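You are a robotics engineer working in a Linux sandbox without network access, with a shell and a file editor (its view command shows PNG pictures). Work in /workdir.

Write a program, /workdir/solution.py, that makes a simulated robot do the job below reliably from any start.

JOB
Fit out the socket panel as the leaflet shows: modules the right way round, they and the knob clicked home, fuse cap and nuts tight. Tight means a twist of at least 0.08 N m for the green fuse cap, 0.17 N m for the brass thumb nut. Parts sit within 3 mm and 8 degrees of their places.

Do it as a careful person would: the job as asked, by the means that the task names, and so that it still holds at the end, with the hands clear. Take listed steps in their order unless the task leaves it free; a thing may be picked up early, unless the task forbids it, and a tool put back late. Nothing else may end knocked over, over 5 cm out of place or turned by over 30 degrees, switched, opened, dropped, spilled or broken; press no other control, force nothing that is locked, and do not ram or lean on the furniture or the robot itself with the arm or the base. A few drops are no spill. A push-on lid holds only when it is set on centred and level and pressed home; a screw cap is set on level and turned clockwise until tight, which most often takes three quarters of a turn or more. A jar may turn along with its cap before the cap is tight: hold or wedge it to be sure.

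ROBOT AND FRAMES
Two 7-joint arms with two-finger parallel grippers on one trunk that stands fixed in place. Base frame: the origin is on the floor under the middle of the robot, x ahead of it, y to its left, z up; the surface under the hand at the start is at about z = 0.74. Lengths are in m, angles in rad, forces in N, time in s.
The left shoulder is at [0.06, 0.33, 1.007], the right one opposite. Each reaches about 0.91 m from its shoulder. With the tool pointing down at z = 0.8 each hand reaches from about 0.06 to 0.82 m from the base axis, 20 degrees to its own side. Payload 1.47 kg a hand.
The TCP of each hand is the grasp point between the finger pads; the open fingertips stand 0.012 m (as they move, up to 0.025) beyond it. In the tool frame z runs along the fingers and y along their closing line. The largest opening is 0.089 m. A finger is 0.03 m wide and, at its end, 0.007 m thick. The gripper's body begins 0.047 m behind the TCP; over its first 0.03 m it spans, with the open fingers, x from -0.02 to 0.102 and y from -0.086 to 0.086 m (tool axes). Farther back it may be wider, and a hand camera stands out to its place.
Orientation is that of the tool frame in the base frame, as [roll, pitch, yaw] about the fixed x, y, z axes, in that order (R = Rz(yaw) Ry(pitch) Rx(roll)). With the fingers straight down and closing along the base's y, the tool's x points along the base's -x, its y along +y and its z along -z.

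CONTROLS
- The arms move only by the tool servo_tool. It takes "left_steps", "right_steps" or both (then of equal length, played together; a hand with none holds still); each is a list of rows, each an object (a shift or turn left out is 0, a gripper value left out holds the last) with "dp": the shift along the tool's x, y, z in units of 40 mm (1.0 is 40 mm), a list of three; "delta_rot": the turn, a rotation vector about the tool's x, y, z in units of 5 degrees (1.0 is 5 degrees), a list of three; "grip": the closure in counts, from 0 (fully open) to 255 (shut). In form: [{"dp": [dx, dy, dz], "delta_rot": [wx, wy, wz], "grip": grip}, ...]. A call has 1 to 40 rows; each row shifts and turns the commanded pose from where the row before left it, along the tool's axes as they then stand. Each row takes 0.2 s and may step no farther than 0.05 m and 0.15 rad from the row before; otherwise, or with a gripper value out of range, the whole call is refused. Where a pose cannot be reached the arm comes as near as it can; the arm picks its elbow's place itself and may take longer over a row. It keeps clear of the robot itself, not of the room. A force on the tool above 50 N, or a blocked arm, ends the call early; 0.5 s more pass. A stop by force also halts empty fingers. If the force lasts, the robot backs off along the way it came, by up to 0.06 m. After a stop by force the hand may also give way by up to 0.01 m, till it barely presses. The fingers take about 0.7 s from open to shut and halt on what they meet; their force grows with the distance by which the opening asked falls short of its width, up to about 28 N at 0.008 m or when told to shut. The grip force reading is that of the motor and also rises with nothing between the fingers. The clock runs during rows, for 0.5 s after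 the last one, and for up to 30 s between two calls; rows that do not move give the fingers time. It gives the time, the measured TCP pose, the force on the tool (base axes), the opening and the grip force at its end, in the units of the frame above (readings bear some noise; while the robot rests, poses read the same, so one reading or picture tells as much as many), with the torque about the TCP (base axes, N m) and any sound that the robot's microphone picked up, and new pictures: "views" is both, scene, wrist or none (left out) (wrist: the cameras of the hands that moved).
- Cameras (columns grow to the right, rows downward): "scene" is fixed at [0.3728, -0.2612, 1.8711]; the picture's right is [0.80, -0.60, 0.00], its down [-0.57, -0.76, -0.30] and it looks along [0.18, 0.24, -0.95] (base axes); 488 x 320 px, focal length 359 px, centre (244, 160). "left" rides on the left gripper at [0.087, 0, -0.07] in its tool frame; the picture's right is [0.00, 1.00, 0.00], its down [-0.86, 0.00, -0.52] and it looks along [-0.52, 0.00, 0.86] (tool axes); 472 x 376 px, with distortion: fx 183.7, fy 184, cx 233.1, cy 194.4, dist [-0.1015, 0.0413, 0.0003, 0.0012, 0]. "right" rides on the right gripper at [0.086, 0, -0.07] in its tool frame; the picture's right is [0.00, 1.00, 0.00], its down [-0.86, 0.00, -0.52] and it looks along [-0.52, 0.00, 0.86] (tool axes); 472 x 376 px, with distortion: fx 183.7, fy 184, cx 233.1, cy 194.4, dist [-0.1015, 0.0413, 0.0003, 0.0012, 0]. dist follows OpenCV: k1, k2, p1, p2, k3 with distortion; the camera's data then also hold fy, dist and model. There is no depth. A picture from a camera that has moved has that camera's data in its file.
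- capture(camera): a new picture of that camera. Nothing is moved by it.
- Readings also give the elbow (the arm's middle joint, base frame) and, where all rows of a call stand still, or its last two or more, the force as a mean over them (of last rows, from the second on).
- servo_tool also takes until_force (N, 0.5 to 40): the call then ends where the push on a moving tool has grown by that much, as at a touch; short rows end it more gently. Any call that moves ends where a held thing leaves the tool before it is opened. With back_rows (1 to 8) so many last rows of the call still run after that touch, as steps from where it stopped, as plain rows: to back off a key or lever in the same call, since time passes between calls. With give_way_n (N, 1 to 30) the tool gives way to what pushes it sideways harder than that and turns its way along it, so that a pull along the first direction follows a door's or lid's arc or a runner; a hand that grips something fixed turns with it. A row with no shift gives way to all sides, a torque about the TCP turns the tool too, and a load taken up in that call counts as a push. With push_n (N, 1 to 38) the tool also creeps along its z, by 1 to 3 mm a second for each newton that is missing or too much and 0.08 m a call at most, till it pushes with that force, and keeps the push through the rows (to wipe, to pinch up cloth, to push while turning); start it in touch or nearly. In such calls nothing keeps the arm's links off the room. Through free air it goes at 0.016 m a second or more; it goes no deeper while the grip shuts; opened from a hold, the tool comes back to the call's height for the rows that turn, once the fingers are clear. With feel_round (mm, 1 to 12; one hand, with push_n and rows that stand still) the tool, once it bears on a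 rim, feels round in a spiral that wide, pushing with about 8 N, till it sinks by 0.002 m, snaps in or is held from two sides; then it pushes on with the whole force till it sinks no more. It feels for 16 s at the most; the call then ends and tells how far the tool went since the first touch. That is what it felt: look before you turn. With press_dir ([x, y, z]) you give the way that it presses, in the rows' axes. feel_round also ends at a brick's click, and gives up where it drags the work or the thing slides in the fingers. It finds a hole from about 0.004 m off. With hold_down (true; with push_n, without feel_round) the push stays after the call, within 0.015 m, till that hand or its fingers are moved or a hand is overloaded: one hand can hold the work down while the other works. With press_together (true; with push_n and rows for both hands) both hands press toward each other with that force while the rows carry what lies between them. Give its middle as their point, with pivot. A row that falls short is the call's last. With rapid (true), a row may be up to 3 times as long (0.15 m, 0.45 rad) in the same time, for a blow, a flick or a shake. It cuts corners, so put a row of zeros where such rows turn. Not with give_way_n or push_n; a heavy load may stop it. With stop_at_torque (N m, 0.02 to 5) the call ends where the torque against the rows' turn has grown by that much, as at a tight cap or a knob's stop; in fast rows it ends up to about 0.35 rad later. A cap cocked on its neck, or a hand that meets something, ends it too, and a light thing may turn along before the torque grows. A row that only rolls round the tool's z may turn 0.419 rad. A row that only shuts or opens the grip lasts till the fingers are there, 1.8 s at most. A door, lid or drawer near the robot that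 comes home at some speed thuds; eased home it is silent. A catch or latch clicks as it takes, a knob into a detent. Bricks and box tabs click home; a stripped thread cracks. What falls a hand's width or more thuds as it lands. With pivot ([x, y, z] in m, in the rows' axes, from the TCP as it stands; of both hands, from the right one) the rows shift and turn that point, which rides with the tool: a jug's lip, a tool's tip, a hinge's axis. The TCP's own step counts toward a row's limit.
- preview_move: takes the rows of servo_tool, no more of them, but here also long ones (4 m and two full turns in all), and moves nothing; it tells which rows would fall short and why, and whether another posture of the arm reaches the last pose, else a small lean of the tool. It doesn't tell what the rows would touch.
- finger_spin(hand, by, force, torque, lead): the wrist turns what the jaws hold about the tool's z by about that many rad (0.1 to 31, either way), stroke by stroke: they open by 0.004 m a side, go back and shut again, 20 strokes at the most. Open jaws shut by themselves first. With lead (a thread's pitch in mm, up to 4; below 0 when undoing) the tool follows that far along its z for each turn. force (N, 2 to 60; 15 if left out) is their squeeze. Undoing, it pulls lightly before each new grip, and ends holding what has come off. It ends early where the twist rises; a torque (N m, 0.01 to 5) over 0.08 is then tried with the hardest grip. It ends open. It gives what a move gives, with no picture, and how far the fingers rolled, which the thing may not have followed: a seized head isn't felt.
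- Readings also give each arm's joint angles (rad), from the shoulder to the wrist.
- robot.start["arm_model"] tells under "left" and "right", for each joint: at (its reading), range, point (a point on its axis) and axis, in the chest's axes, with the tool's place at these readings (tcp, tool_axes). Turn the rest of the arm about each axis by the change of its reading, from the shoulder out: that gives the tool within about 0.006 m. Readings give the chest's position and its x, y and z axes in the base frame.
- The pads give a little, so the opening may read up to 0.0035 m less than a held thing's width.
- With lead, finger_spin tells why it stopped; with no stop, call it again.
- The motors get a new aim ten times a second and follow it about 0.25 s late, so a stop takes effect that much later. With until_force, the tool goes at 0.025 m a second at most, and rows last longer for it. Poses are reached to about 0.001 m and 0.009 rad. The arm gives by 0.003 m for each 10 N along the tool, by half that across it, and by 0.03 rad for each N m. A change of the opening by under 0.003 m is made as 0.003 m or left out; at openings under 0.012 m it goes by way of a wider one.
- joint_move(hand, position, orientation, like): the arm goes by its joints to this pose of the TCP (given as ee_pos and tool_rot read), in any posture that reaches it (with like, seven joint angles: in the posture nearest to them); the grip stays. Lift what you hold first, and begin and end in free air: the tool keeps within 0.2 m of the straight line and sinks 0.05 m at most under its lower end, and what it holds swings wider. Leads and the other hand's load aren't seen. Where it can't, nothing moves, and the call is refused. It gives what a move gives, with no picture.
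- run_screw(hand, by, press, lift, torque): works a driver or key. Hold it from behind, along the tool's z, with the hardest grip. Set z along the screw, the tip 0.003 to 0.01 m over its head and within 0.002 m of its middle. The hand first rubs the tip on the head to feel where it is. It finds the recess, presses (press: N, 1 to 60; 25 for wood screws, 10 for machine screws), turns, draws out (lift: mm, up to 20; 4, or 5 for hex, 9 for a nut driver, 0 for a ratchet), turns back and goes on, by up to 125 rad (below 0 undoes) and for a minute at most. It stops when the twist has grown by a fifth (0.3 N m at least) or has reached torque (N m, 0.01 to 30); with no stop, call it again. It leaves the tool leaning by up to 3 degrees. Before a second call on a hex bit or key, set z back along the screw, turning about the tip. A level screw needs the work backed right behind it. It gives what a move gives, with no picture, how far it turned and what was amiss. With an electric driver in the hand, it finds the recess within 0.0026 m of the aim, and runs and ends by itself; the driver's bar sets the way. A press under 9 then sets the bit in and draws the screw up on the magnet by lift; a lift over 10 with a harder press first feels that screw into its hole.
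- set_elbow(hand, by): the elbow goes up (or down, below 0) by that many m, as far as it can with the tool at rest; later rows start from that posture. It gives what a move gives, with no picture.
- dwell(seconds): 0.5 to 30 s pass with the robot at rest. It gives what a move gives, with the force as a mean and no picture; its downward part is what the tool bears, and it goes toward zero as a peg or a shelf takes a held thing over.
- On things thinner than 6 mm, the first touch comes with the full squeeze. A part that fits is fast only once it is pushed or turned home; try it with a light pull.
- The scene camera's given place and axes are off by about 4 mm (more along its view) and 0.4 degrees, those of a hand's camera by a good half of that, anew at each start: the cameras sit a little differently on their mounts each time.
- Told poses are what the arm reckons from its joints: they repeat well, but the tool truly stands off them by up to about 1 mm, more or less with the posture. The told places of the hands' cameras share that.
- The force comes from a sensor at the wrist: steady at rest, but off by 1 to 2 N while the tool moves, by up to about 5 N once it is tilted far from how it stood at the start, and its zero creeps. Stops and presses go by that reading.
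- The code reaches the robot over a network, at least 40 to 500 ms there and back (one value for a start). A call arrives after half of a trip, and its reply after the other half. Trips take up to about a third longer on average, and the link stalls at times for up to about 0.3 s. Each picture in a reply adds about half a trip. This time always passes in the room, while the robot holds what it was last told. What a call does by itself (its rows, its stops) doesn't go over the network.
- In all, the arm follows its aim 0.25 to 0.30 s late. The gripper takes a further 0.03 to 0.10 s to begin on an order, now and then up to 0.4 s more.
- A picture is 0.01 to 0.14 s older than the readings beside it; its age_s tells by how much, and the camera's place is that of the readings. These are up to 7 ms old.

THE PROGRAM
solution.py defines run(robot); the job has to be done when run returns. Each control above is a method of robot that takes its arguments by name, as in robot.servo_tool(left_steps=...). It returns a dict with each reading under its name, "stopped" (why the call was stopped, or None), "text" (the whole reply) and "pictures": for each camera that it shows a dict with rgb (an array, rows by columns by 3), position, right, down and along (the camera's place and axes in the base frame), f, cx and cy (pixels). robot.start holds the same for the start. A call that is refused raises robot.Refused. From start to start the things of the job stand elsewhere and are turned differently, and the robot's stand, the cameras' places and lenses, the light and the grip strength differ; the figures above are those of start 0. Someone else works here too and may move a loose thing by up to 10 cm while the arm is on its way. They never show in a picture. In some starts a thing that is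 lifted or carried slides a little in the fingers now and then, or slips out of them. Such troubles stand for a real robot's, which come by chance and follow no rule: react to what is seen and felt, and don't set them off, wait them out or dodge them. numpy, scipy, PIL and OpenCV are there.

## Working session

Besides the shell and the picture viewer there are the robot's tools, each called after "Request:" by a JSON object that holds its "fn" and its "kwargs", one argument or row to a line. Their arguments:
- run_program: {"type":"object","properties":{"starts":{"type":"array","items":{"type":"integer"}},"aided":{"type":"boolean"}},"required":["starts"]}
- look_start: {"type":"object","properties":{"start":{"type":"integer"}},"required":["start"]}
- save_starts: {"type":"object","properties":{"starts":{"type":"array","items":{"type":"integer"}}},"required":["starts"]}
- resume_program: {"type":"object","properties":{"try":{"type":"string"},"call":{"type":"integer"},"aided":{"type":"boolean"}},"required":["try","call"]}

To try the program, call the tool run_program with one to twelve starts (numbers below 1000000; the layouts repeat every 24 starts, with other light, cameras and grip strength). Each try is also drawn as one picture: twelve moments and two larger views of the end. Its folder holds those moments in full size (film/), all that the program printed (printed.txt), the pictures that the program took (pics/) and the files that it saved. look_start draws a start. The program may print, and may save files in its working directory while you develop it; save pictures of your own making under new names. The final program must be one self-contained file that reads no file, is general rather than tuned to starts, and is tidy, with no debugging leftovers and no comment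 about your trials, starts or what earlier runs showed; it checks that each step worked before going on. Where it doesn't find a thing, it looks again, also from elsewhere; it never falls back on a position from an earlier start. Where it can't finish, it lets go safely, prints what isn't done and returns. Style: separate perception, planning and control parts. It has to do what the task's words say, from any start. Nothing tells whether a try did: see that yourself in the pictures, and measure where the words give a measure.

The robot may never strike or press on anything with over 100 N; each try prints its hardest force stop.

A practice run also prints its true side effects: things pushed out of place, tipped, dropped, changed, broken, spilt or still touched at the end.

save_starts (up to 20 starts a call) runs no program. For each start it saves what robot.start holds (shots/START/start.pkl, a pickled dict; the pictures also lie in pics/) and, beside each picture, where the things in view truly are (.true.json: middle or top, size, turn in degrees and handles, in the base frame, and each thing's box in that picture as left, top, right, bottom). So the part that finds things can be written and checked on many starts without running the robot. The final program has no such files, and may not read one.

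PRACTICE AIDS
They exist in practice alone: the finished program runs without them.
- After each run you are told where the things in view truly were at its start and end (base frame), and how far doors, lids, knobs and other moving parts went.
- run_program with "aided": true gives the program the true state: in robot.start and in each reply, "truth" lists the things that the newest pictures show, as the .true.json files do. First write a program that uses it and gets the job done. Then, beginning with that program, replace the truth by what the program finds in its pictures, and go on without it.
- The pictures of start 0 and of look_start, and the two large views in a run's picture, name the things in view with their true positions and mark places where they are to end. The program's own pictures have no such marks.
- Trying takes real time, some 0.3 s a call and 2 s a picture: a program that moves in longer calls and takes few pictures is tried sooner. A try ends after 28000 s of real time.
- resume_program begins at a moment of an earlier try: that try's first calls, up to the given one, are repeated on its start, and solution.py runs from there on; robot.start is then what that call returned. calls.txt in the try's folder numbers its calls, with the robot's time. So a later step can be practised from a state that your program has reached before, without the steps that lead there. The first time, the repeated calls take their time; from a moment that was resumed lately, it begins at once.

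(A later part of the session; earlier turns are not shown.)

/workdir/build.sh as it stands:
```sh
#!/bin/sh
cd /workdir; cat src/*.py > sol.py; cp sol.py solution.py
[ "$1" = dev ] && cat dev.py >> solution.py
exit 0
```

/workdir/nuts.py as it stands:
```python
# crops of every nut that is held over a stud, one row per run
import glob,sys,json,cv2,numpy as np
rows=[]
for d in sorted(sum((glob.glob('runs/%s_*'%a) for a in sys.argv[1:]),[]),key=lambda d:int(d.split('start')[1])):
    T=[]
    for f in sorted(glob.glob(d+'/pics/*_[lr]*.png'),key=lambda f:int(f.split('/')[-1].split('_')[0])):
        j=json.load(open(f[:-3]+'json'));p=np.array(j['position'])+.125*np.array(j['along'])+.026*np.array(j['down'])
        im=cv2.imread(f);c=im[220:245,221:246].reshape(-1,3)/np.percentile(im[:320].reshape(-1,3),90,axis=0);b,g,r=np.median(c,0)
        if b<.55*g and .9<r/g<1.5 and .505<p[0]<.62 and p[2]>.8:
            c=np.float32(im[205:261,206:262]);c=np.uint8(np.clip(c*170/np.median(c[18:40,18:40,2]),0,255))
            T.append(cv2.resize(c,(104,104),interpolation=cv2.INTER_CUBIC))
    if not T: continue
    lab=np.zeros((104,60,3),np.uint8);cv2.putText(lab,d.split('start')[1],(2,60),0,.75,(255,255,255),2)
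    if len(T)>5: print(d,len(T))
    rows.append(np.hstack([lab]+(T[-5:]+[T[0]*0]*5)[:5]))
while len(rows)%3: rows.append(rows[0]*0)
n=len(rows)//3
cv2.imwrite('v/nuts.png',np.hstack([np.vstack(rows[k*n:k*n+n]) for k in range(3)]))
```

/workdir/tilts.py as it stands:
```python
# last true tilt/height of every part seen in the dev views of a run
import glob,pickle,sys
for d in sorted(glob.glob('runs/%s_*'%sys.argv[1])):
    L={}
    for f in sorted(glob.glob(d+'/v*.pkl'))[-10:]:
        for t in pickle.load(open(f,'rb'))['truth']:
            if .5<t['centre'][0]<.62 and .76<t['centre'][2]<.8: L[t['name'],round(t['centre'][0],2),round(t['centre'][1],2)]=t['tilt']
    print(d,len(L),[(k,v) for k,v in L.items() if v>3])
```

Request:
{"fn": "run_program", "kwargs": {
  "starts": [168,31,32,38,50,63],
  "aided": true
}}

```text
start 168: the program ran to its end; ended at 1785 s after 979 calls; force stops 0; side effects: none; picture: runs/051_start168/film.png
truly, at the start (base frame, m): white cartridge fuse middle [0.719, 0.272, 0.76], turned 122.0 degrees; narrow cover plate middle [0.682, -0.01, 0.756], turned -90.0 degrees; wide cover plate middle [0.762, -0.01, 0.756], turned -90.0 degrees; white socket module middle [0.443, -0.286, 0.756], turned -91.0 degrees; white socket module middle [0.586, -0.395, 0.756], turned -94.0 degrees; white socket module middle [0.613, -0.328, 0.756], turned -126.0 degrees; grey charger module middle [0.624, -0.466, 0.756], turned -134.0 degrees; blue timer module middle [0.685, -0.307, 0.761], turned -82.0 degrees; white switch module middle [0.454, 0.239, 0.757], turned -102.0 degrees; white switch module middle [0.532, 0.363, 0.751], turned 172.0 degrees; white switch module middle [0.584, 0.215, 0.751], turned 62.0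 degrees; white switch module middle [0.61, 0.349, 0.751], turned 48.0 degrees; red switch module middle [0.637, 0.28, 0.757], turned -94.0 degrees; amber pilot light middle [0.388, 0.081, 0.749], turned 170.0 degrees; black timer knob middle [0.685, -0.397, 0.748], turned 81.0 degrees; green fuse cap middle [0.765, 0.337, 0.754], turned 122.0 degrees
truly, at the end (base frame, m): narrow cover plate middle [0.529, -0.029, 0.774], turned -90.0 degrees; wide cover plate middle [0.596, -0.03, 0.774], turned -90.0 degrees; white socket module middle [0.596, -0.001, 0.77], turned -90.0 degrees; white socket module middle [0.596, -0.115, 0.77], turned -90.0 degrees; white socket module middle [0.596, -0.058, 0.77], turned -90.0 degrees; grey charger module middle [0.596, -0.172, 0.77], turned -90.0 degrees; blue timer module middle [0.596, 0.056, 0.775], turned -90.0 degrees; white switch module middle [0.529, -0.172, 0.771], turned -90.0 degrees; white switch module middle [0.529, -0.115, 0.771], turned -91.0 degrees; white switch module middle [0.529, -0.001, 0.771], turned -90.0 degrees; red switch module middle [0.529, 0.113, 0.771], turned -90.0 degrees; amber pilot light middle [0.529, 0.056, 0.771], turned 74.0 degrees; black timer knob middle [0.596, 0.056, 0.795], turned 112.0 degrees; green fuse cap middle [0.596, 0.113, 0.793], turned 113.0 degrees; brass thumb nut middle [0.529, -0.22, 0.784], turned 61.0 degrees; brass thumb nut middle [0.596, -0.22, 0.784], turned -143.0 degrees
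[979] The panel is fitted out.
done 20 calls 979 views 102 clock 1784.7 real 1569 elbow y -0.4949 retries 3

start 31: the program ran to its end; ended at 2142 s after 995 calls; force stops 0; side effects: none; picture: runs/051_start31/film.png
truly, at the start (base frame, m): white cartridge fuse middle [0.685, 0.338, 0.76], turned 119.0 degrees; narrow cover plate middle [0.687, 0.012, 0.756], turned -88.0 degrees; wide cover plate middle [0.767, 0.015, 0.756], turned -88.0 degrees; white socket module middle [0.448, -0.203, 0.756], turned -114.0 degrees; white socket module middle [0.497, -0.376, 0.756], turned -92.0 degrees; white socket module middle [0.609, -0.268, 0.756], turned -119.0 degrees; grey charger module middle [0.644, -0.425, 0.756], turned -51.0 degrees; blue timer module middle [0.692, -0.258, 0.761], turned -95.0 degrees; white switch module middle [0.48, 0.267, 0.757], turned -85.0 degrees; white switch module middle [0.428, 0.382, 0.751], turned -64.0 degrees; white switch module middle [0.541, 0.291, 0.751], turned 60.0 degrees; white switch module middle [0.536, 0.364, 0.757], turned -125.0 degrees; red switch module middle [0.712, 0.267, 0.751], turned -31.0 degrees; amber pilot light middle [0.446, 0.187, 0.749], turned 150.0 degrees; black timer knob middle [0.759, -0.357, 0.748], turned 139.0 degrees; green fuse cap middle [0.703, 0.399, 0.754], turned 104.0 degrees
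truly, at the end (base frame, m): narrow cover plate middle [0.529, 0.021, 0.774], turned -90.0 degrees; wide cover plate middle [0.596, 0.021, 0.774], turned -90.0 degrees; white socket module middle [0.596, 0.048, 0.77], turned -90.0 degrees; white socket module middle [0.596, -0.066, 0.77], turned -90.0 degrees; white socket module middle [0.596, -0.009, 0.77], turned -90.0 degrees; grey charger module middle [0.596, -0.123, 0.77], turned -90.0 degrees; blue timer module middle [0.596, 0.106, 0.775], turned -90.0 degrees; white switch module middle [0.529, -0.122, 0.772], turned -90.0 degrees; white switch module middle [0.529, -0.008, 0.772], turned -90.0 degrees; white switch module middle [0.529, -0.065, 0.771], turned -90.0 degrees; white switch module middle [0.529, 0.049, 0.771], turned -90.0 degrees; red switch module middle [0.529, 0.163, 0.771], turned -90.0 degrees; amber pilot light middle [0.529, 0.106, 0.771], turned -89.0 degrees; black timer knob middle [0.596, 0.106, 0.795], turned -177.0 degrees; green fuse cap middle [0.596, 0.163, 0.793], turned 53.0 degrees; brass thumb nut middle [0.529, -0.17, 0.784], turned 59.0 degrees
[995] The panel is fitted out.
done 20 calls 995 views 105 clock 2141.6 real 1819 elbow y -0.372 retries 4

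start 32: the program ran to its end; ended at 1717 s after 972 calls; force stops 0; side effects: none; picture: runs/051_start32/film.png
truly, at the start (base frame, m): narrow cover plate middle [0.693, 0.073, 0.756], turned -89.0 degrees; wide cover plate middle [0.773, 0.075, 0.756], turned -89.0 degrees; white socket module middle [0.539, -0.303, 0.756], turned 104.0 degrees; white socket module middle [0.43, -0.395, 0.756], turned -49.0 degrees; white socket module middle [0.554, -0.21, 0.756], turned -104.0 degrees; grey charger module middle [0.624, -0.38, 0.756], turned 179.0 degrees; blue timer module middle [0.662, -0.246, 0.761], turned -79.0 degrees; white switch module middle [0.523, 0.374, 0.757], turned -79.0 degrees; white switch module middle [0.458, 0.455, 0.751], turned -177.0 degrees; white switch module middle [0.586, 0.323, 0.751], turned -83.0 degrees; white switch module middle [0.668, 0.458, 0.751], turned -81.0 degrees; red switch module middle [0.676, 0.357, 0.757], turned -78.0 degrees; amber pilot light middle [0.579, 0.402, 0.749], turned -74.0 degrees; black timer knob middle [0.686, -0.319, 0.748], turned 81.0 degrees; green fuse cap middle [0.789, 0.422, 0.754], turned -41.0 degrees; brass thumb nut middle [0.711, -0.185, 0.746], turned 31.0 degrees
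truly, at the end (base frame, m): narrow cover plate middle [0.529, 0.07, 0.774], turned -90.0 degrees; wide cover plate middle [0.596, 0.069, 0.774], turned -90.0 degrees; white socket module middle [0.596, 0.041, 0.77], turned -90.0 degrees; white socket module middle [0.596, -0.016, 0.77], turned -89.0 degrees; white socket module middle [0.596, 0.098, 0.77], turned -90.0 degrees; grey charger module middle [0.596, -0.073, 0.77], turned -90.0 degrees; blue timer module middle [0.596, 0.156, 0.775], turned -90.0 degrees; white switch module middle [0.529, -0.015, 0.771], turned -90.0 degrees; white switch module middle [0.529, 0.041, 0.771], turned -91.0 degrees; white switch module middle [0.529, -0.072, 0.772], turned -90.0 degrees; white switch module middle [0.529, 0.099, 0.772], turned -89.0 degrees; red switch module middle [0.529, 0.213, 0.771], turned -89.0 degrees; amber pilot light middle [0.529, 0.156, 0.771], turned 105.0 degrees; black timer knob middle [0.596, 0.156, 0.795], turned 153.0 degrees; green fuse cap middle [0.596, 0.213, 0.793], turned -60.0 degrees; brass thumb nut middle [0.529, -0.12, 0.784], turned 27.0 degrees
[972] The panel is fitted out.
done 20 calls 972 views 103 clock 1717.0 real 1489 elbow y -0.3491 retries 2

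start 38: the program ran to its end; ended at 1572 s after 881 calls; force stops 0; side effects: none; picture: runs/051_start38/film.png
truly, at the start (base frame, m): narrow cover plate middle [0.701, 0.026, 0.756], turned -91.0 degrees; wide cover plate middle [0.781, 0.025, 0.756], turned -91.0 degrees; white socket module middle [0.435, -0.157, 0.756], turned -84.0 degrees; white socket module middle [0.491, -0.258, 0.756], turned -66.0 degrees; white socket module middle [0.582, -0.272, 0.756], turned -85.0 degrees; grey charger module middle [0.609, -0.344, 0.756], turned -87.0 degrees; blue timer module middle [0.672, -0.265, 0.761], turned -103.0 degrees; white switch module middle [0.417, 0.278, 0.757], turned -98.0 degrees; white switch module middle [0.499, 0.392, 0.751], turned -61.0 degrees; white switch module middle [0.483, 0.269, 0.757], turned -78.0 degrees; white switch module middle [0.576, 0.312, 0.751], turned -103.0 degrees; red switch module middle [0.642, 0.303, 0.751], turned -160.0 degrees; amber pilot light middle [0.421, 0.088, 0.749], turned 90.0 degrees; black timer knob middle [0.734, -0.383, 0.748], turned 69.0 degrees; green fuse cap middle [0.768, 0.431, 0.754], turned -106.0 degrees; brass thumb nut middle [0.767, -0.229, 0.746], turned -85.0 degrees
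truly, at the end (base frame, m): narrow cover plate middle [0.528, 0.02, 0.774], turned -90.0 degrees; wide cover plate middle [0.596, 0.021, 0.774], turned -90.0 degrees; white socket module middle [0.596, 0.049, 0.77], turned -90.0 degrees; white socket module middle [0.596, -0.008, 0.77], turned -90.0 degrees; white socket module middle [0.596, -0.065, 0.77], turned -90.0 degrees; grey charger module middle [0.596, -0.122, 0.77], turned -90.0 degrees; blue timer module middle [0.596, 0.106, 0.775], turned -90.0 degrees; white switch module middle [0.529, -0.122, 0.771], turned -90.0 degrees; white switch module middle [0.529, 0.049, 0.772], turned -90.0 degrees; white switch module middle [0.529, -0.065, 0.772], turned -90.0 degrees; white switch module middle [0.529, -0.008, 0.771], turned -90.0 degrees; red switch module middle [0.529, 0.163, 0.772], turned -90.0 degrees; amber pilot light middle [0.529, 0.106, 0.771], turned 90.0 degrees; black timer knob middle [0.596, 0.106, 0.795], turned 118.0 degrees; green fuse cap middle [0.596, 0.163, 0.793], turned -104.0 degrees; brass thumb nut middle [0.529, -0.17, 0.784], turned -79.0 degrees
[881] The panel is fitted out.
done 20 calls 881 views 90 clock 1572.2 real 1412 elbow y -0.3701 retries 4

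start 50: the program ran to its end; ended at 1623 s after 937 calls; force stops 0; side effects: none; picture: runs/051_start50/film.png
truly, at the start (base frame, m): white cartridge fuse middle [0.715, 0.233, 0.76], turned 111.0 degrees; narrow cover plate middle [0.7, -0.08, 0.756], turned -90.0 degrees; wide cover plate middle [0.78, -0.08, 0.756], turned -90.0 degrees; white socket module middle [0.412, -0.363, 0.756], turned -85.0 degrees; white socket module middle [0.511, -0.346, 0.756], turned -93.0 degrees; white socket module middle [0.602, -0.387, 0.756], turned -57.0 degrees; grey charger module middle [0.604, -0.492, 0.756], turned 145.0 degrees; blue timer module middle [0.671, -0.395, 0.761], turned -95.0 degrees; white switch module middle [0.466, 0.2, 0.757], turned -127.0 degrees; white switch module middle [0.48, 0.306, 0.751], turned 81.0 degrees; white switch module middle [0.537, 0.192, 0.751], turned 48.0 degrees; white switch module middle [0.683, 0.297, 0.751], turned 69.0 degrees; red switch module middle [0.642, 0.195, 0.751], turned 48.0 degrees; amber pilot light middle [0.42, 0.302, 0.749], turned -114.0 degrees; black timer knob middle [0.725, -0.496, 0.748], turned -1.0 degrees; green fuse cap middle [0.86, 0.179, 0.754], turned -61.0 degrees
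truly, at the end (base frame, m): narrow cover plate middle [0.529, -0.079, 0.774], turned -90.0 degrees; wide cover plate middle [0.596, -0.079, 0.774], turned -90.0 degrees; white socket module middle [0.596, -0.051, 0.77], turned -90.0 degrees; white socket module middle [0.596, -0.108, 0.77], turned -90.0 degrees; white socket module middle [0.596, -0.165, 0.77], turned -90.0 degrees; grey charger module middle [0.596, -0.222, 0.77], turned -90.0 degrees; blue timer module middle [0.596, 0.006, 0.775], turned -90.0 degrees; white switch module middle [0.529, -0.222, 0.771], turned -90.0 degrees; white switch module middle [0.529, -0.108, 0.771], turned -90.0 degrees; white switch module middle [0.529, -0.165, 0.771], turned -90.0 degrees; white switch module middle [0.529, -0.051, 0.772], turned -91.0 degrees; red switch module middle [0.529, 0.063, 0.771], turned -90.0 degrees; black timer knob middle [0.596, 0.006, 0.795], turned -16.0 degrees; green fuse cap middle [0.596, 0.063, 0.793], turned -145.0 degrees; brass thumb nut middle [0.529, -0.27, 0.784], turned 92.0 degrees; brass thumb nut middle [0.529, 0.11, 0.784], turned 140.0 degrees
[937] The panel is fitted out.
done 20 calls 937 views 105 clock 1623.3 real 1450 elbow y -0.464 retries 5

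start 63: the program ran to its end; ended at 1519 s after 847 calls; force stops 0; side effects: none; picture: runs/051_start63/film.png
truly, at the start (base frame, m): narrow cover plate middle [0.705, 0.019, 0.756], turned -90.0 degrees; wide cover plate middle [0.785, 0.02, 0.756], turned -90.0 degrees; white socket module middle [0.446, -0.174, 0.756], turned -101.0 degrees; white socket module middle [0.387, -0.33, 0.756], turned -129.0 degrees; white socket module middle [0.473, -0.244, 0.756], turned -96.0 degrees; grey charger module middle [0.636, -0.419, 0.756], turned -158.0 degrees; blue timer module middle [0.689, -0.24, 0.761], turned -86.0 degrees; white switch module middle [0.504, 0.281, 0.757], turned -123.0 degrees; white switch module middle [0.401, 0.354, 0.751], turned -96.0 degrees; white switch module middle [0.667, 0.331, 0.757], turned -98.0 degrees; white switch module middle [0.507, 0.369, 0.757], turned -60.0 degrees; red switch module middle [0.667, 0.275, 0.751], turned -143.0 degrees; amber pilot light middle [0.359, 0.039, 0.749], turned 176.0 degrees; black timer knob middle [0.74, -0.36, 0.748], turned 161.0 degrees; green fuse cap middle [0.618, 0.402, 0.754], turned 20.0 degrees; brass thumb nut middle [0.769, -0.214, 0.746], turned 94.0 degrees
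truly, at the end (base frame, m): narrow cover plate middle [0.529, 0.021, 0.774], turned -90.0 degrees; wide cover plate middle [0.597, 0.021, 0.774], turned -90.0 degrees; white socket module middle [0.596, 0.049, 0.77], turned -90.0 degrees; white socket module middle [0.596, -0.065, 0.77], turned -90.0 degrees; white socket module middle [0.596, -0.008, 0.77], turned -90.0 degrees; grey charger module middle [0.596, -0.122, 0.77], turned -90.0 degrees; blue timer module middle [0.596, 0.106, 0.775], turned -90.0 degrees; white switch module middle [0.529, -0.122, 0.771], turned -89.0 degrees; white switch module middle [0.529, -0.065, 0.772], turned -90.0 degrees; white switch module middle [0.529, 0.049, 0.771], turned -90.0 degrees; white switch module middle [0.529, -0.008, 0.771], turned -90.0 degrees; red switch module middle [0.529, 0.163, 0.772], turned -90.0 degrees; amber pilot light middle [0.529, 0.106, 0.771], turned 114.0 degrees; black timer knob middle [0.596, 0.106, 0.795], turned -150.0 degrees; green fuse cap middle [0.596, 0.163, 0.793], turned 71.0 degrees; brass thumb nut middle [0.529, -0.17, 0.784], turned 71.0 degrees
[847] The panel is fitted out.
done 20 calls 847 views 84 clock 1519.1 real 1372 elbow y -0.3749 retries 2
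```

```bash
cd /workdir && ./build.sh; for s in 168 31 32 38 50 63; do echo "== $s"; grep -h "PRINT Try\|REFUSED\|POSTURE" runs/051_start$s/log.txt | cut -c1-130; done; sed -i 's/if int(run\[:3\])<29: continue/if int(run[:3])<int((sys.argv+[29])[1]): continue/; 1s/$/,sys/' drops.py; sed -i '1s/.*/import glob,re,sys,numpy as np/' drops.py; python3 drops.py 51; python3 tilts.py 051 | tail; python3 nuts.py 051; python3 pilots.py 051
```

```text
== 168
[64 127s] PRINT Trying again: the right arm was stopped in row 1 (right hand): the held thing left the tool.
[224 376s] POSTURE-DIFF [ 22.   4.   1. 137.  18.  52. -82.]
[271 449s] POSTURE-DIFF [ 22.   1.   1. 148.   3.  23.  -7.]
[292 476s] POSTURE-DIFF [ 22.   4.   1. 137.  18.  52. -82.]
[295 481s] PRINT Trying again: the right arm was stopped (right hand): the held thing left the tool.
[337 557s] POSTURE-DIFF [ 13.   3.   2. 137.  22.  57. -93.]
[383 640s] POSTURE-DIFF [ 23.   1.  -2. 146.  -4.  28.  21.]
[655 1084s] POSTURE-DIFF [ 32.   4.  -4. 144.  -1.  26.   8.]
[725 1233s] POSTURE-DIFF [ 22.  -0.  -5. 148.   0.  27.  -3.]
[726 1234s] POSTURE-DIFF [ 30.   3.  -3. 144.   1.  25.  -2.]
[808 1412s] POSTURE-DIFF [  23.    5.   -0.  143.   60.   41. -120.]
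[809 1413s] PRINT Trying again: the right arm was stopped (right hand): the held thing left the tool.
[845 1472s] POSTURE-DIFF [ 28.  -3.   0. 130.  -0.  53.  29.]
[850 1480s] POSTURE-DIFF [ -16.    2.    0.  147.   61.   72. -149.]
== 31
[19 40s] POSTURE-DIFF [-53.   3.  -0. 127.  -0.  35.   0.]
[45 114s] POSTURE-DIFF [  13.   -5.   -0.  132.   17.   59. -117.]
[49 126s] PRINT Trying again: the fingers did not close on the socket as planned.
[260 523s] POSTURE-DIFF [ 29.   1.   1. 142.  -9.  41. -54.]
[262 526s] PRINT Trying again: the left arm was stopped (left hand): the held thing left the tool.
[273 547s] POSTURE-DIFF [ 37.   1.   0. 147.  25.  22. 121.]
[275 555s] POSTURE-DIFF [ 35.   3.   0. 143.  27.  28. 102.]
[309 618s] PRINT Trying again: the white switch lies another way round.
[414 830s] POSTURE-DIFF [ 23.  -4.   0. 148.  -0.  35. -67.]
[688 1371s] POSTURE-DIFF [ 30.   3.  -4. 144.   1.  26.  -3.]
[689 1373s] POSTURE-DIFF [ 38.   4.  -1. 144.   1.  24.  -2.]
[825 1722s] PRINT Trying again: the right arm was stopped in row 2 (right hand): the held thing left the tool.
== 32
[183 299s] POSTURE-DIFF [ 29.   3.  -0. 142. -17.  31.  19.]
[274 452s] POSTURE-DIFF [  4.   0.   0. 146.   0.  36.  -5.]
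[275 453s] POSTURE-DIFF [ 15.   2.   1. 143.  -0.  36.   0.]
[347 571s] POSTURE-DIFF [ 23.  -2.  -3. 147.  -3.  37. -62.]
[348 572s] POSTURE-DIFF [ 30.  -3.   0. 147.  -0.  35. -60.]
[398 651s] POSTURE-DIFF [ 22.  -2.  -2. 146.  -4.  38. -60.]
[399 652s] POSTURE-DIFF [ 30.  -3.   0. 147.  -0.  35. -60.]
[400 653s] POSTURE-DIFF [ 22.   4.   1. 137.  18.  51. -82.]
[531 841s] POSTURE-DIFF [ 21.  -2.  -6. 148.  -0.  29.   1.]
[532 843s] POSTURE-DIFF [ 29.   2.  -3. 144.   0.  27.   0.]
[757 1286s] POSTURE-DIFF [ 12.   3.  -2. 140.  -0.  39.  -5.]
[808 1411s] POSTURE-DIFF [ 23.   4.  -3. 143.  43.  32. -90.]
[810 1414s] PRINT Trying again: the right arm was stopped (right hand): the held thing left the tool.
[860 1494s] POSTURE-DIFF [ 36.   1.  -0. 144.  -8.  37. -63.]
[866 1504s] PRINT Trying again: the right arm was stopped in row 2 (right hand): the held thing left the tool.
[915 1578s] POSTURE-DIFF [ 48.   1.   0. 127.  -0.  52. -72.]
== 38
[19 34s] POSTURE-DIFF [-53.   3.  -0. 126.  -0.  35.   0.]
[39 93s] PRINT Trying again: the fingers met something on their way to the socket.
[50 112s] PRINT Trying again: the socket is not where it was.
[154 286s] PRINT Trying again: the right arm was stopped (right hand): the held thing left the tool.
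[243 418s] POSTURE-DIFF [ 26.  -4.  -3. 150. -11.  31.  58.]
[305 506s] POSTURE-DIFF [ 13.   3.  -1. 140. -10.  43. -63.]
[306 507s] POSTURE-DIFF [ 20.  -2.  -0. 146.  -5.  38. -71.]
[308 510s] POSTURE-DIFF [  15.    2.    2.  138.   18.   58. -103.]
[400 648s] POSTURE-DIFF [ 30.  -3.   0. 147.   0.  36. -60.]
[496 785s] POSTURE-DIFF [ 28.   2.  -3. 145.   2.  27.  -8.]
[657 1090s] POSTURE-DIFF [ 38.   4.  -1. 144.   0.  24.  -1.]
[798 1402s] PRINT Trying again: the right arm was stopped (right hand): the held thing left the tool.
== 50
[45 96s] POSTURE-DIFF [ 26.  -3.   0. 142. -59.  56. 127.]
[47 100s] POSTURE-DIFF [ -31.    0.    0.  138.   56.   59. -128.]
[49 106s] PRINT Trying again: the fingers did not close on the socket as planned.
[84 160s] PRINT Trying again: the right arm was stopped (right hand): the held thing left the tool.
[90 170s] POSTURE-DIFF [ -25.   -0.   -0.  150.   66.   69. -148.]
[167 285s] PRINT Trying again: the right arm was stopped (right hand): the held thing left the tool.
[171 290s] POSTURE-DIFF [ 22.  -2.   0. 141. -60.  54. 126.]
[295 481s] POSTURE-DIFF [ 17.   4.   1. 139.   8.  39. -31.]
[296 482s] POSTURE-DIFF [ 29.  -0.   0. 143.  -0.  36. -76.]
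[364 585s] POSTURE-DIFF [ 22.   4.   1. 137.  18.  52. -82.]
[421 664s] POSTURE-DIFF [ 32.  -4.   0. 139.  -0.  45.   2.]
[461 723s] PRINT Trying again: the left arm was stopped in row 1 (left hand): the held thing left the tool.
[558 862s] POSTURE-DIFF [  28.    4.   -1.  142.   49.   35. -105.]
[814 1394s] PRINT Trying again: the right arm was stopped (right hand): the held thing left the tool.
[832 1418s] POSTURE-DIFF [ 20.  -1.  -1. 146.  -0.  37. -45.]
[833 1419s] POSTURE-DIFF [ 30.  -2.   0. 147.   0.  34. -60.]
[846 1435s] POSTURE-DIFF [ 30.  -2.   0. 129.  -0.  53.  15.]
== 63
[19 33s] POSTURE-DIFF [-53.   2.  -0. 128.  -0.  35.   0.]
[189 327s] POSTURE-DIFF [ 30.  -3.   0. 147.  -0.  35. -60.]
[311 516s] PRINT Trying again: the right arm was stopped (right hand): the held thing left the tool.
[571 929s] POSTURE-DIFF [ 30.   3.  -4. 144.   2.  26.  -8.]
[636 1066s] POSTURE-DIFF [ 13.  38.   1.  88.  -0.  54. -47.]
[637 1067s] PRINT Trying again: the right arm was stopped (right hand): the held thing left the tool.
15 [11. 26. 47. 65.]
94 051_start168 white switch joint ['-18', '72'] [388, -139, 830] [388, -139, 825] [-93, 17] 72
52 051_start32 thumb nut joint ['30', '30'] [444, -147, 817] [410, -78, 817] [-51, -10] 136
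38 051_start31 white switch joint ['-18', '72'] [400, 158, 820] [400, 86, 821] [-5, -38] 173
27 051_start50 thumb nut joint ['20', '20'] [617, -380, 817] [550, -374, 818] [-27, 1] 300
25 051_start38 thumb nut joint ['20', '20'] [766, -300, 816] [697, -301, 816] [0, 25] 475
19 051_start50 red switch servo ['-18', '72'] [408, 139, 813] [407, 139, 810] [-2, -19] 182
15 051_start63 pilot light joint ['0', '-0'] [403, -160, 829] [402, -95, 827] [-15, 0] 164
11 051_start32 thumb nut servo ['-5', '72'] [379, -115, 768] [379, -115, 799] [4, -10] 159
10 051_start50 socket joint ['0', '0'] [440, -258, 829] [439, -181, 828] [-3, 10] 213
7 051_start168 thumb nut joint ['40', '40'] [431, -162, 819] [402, -94, 817] [-7, -3] 186
7 051_start38 timer joint ['0', '-0'] [440, -103, 830] [440, -31, 830] [-7, 0] 210
6 051_start31 thumb nut servo ['20', '20'] [820, -270, 771] [820, -269, 801] [6, 0] 604
3 051_start50 timer joint ['-0', '-0'] [595, -380, 829] [526, -361, 829] [-2, 3] 301
1 051_start63 thumb nut joint ['-0', '-0'] [716, -217, 814] [715, -216, 814] [1, 0] 493
0 051_start168 socket servo ['-0', '-0'] [613, -327, 813] [613, -328, 833] [0, 0] 389
[72, 136, 159, 164, 173, 182, 186, 210, 213, 300, 301, 389]
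runs/051_start168 16 []
runs/051_start31 16 []
runs/051_start32 16 []
runs/051_start38 16 []
runs/051_start50 16 []
runs/051_start63 16 []
```

View /workdir/v/nuts.png

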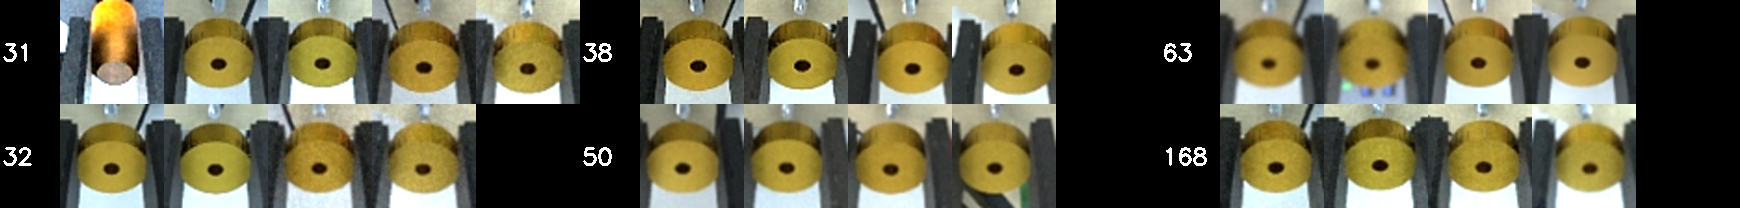

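View /workdir/v/pilots.png

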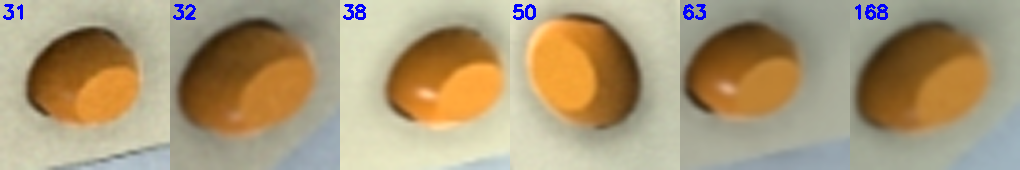

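```bash
cd /workdir && ./build.sh && rm -rf src_051 && cp -r src src_051 && awk 'length>120' solution.py | wc -l; python3 -m py_compile solution.py && md5sum solution.py; diff -r src_047 src | grep '^[<>]' | cut -c1-140
```

```text
0
c3ecc3296031093a17a5d3304586ff5b  solution.py
<     stand is the part that it stands in.
>     stand is the part that it stands in. tries counts how often in a row a hand has gone for it in vain.
>     tries: int = 0
<         wanted maps each kind to its number; least is the match that a part needs. Pale parts are not looked for
<         on the leaflet.
>         wanted maps each kind to its number; least is the match that a part needs. White parts are not looked for
>         on the leaflet, nor in the midst of the other kits.
<             free = np.where(self.leaflet_area[cells], off_its_pictures & (min(kind.colour) < 1), low)
>             free = np.where(self.leaflet_area[cells], off_its_pictures, low)
>             if min(kind.colour) >= 1:
>                 free &= ~self.leaflet_area[cells] & ((left < 0.56) | (far < 0))
>     def brink(self, points):
>         """0 where a part that falls will stay on the bench, 1 where it may well tumble over the front edge."""
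>         return (np.maximum(0.16 - (self.panel.inverse()(points)[..., 0] - BENCH_LOW[0]), 0) / 0.06) ** 2
> 
<                  for back in (0.13, 0.16, 0.19, 0.22) for y in np.arange(-0.16, 0.161, 0.04)]
<         costs = [(max(0.075 - self.space(spot), 0) / 0.03) ** 2
>                  for back in (0.13, 0.16, 0.175, 0.195, 0.22) for y in np.arange(-0.16, 0.161, 0.04)]
>         costs = [(max(0.075 - self.space(spot), 0) / 0.03) ** 2 + 0.6 * self.brink(spot)
<         peril = np.clip(1.5 - self.space(points) / 0.03, 0, 1)
>         peril = np.clip(1.5 - self.space(points) / 0.03, 0, 1) + self.brink(points)
<     """Costs and poses, best first, in which the hand can set its part down while it leans by lean."""
<     load, options, spots = grasp.hold.inverse()(kind.skin), [], room.free_spots()[:count]
>     """Costs and poses, best first, in which the hand can set its part down while it leans by lean.
> 
>     At least count spots are tried.
>     """
>     load, options, spots = grasp.hold.inverse()(kind.skin), [], room.free_spots()
<         spots.append((-0.3, room.rack((max(0.135 - behind_panel, -4 * MM), 0, RACK.high[2]))))
<     for spot_cost, spot in spots:
>         spots.insert(0, (-0.3, room.rack((max(0.135 - behind_panel, -4 * MM), 0, RACK.high[2]))))
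>     for rank, (spot_cost, spot) in enumerate(spots):
>         if rank >= count and spot_cost > min([cost for cost, _ in options] + [3]):
>             break
<         self.held = part, grasp
>         self.held, part.tries = (part, grasp), 0
>         part.tries += 1
>         if part.tries > 6:
>             self.miss(part)
```

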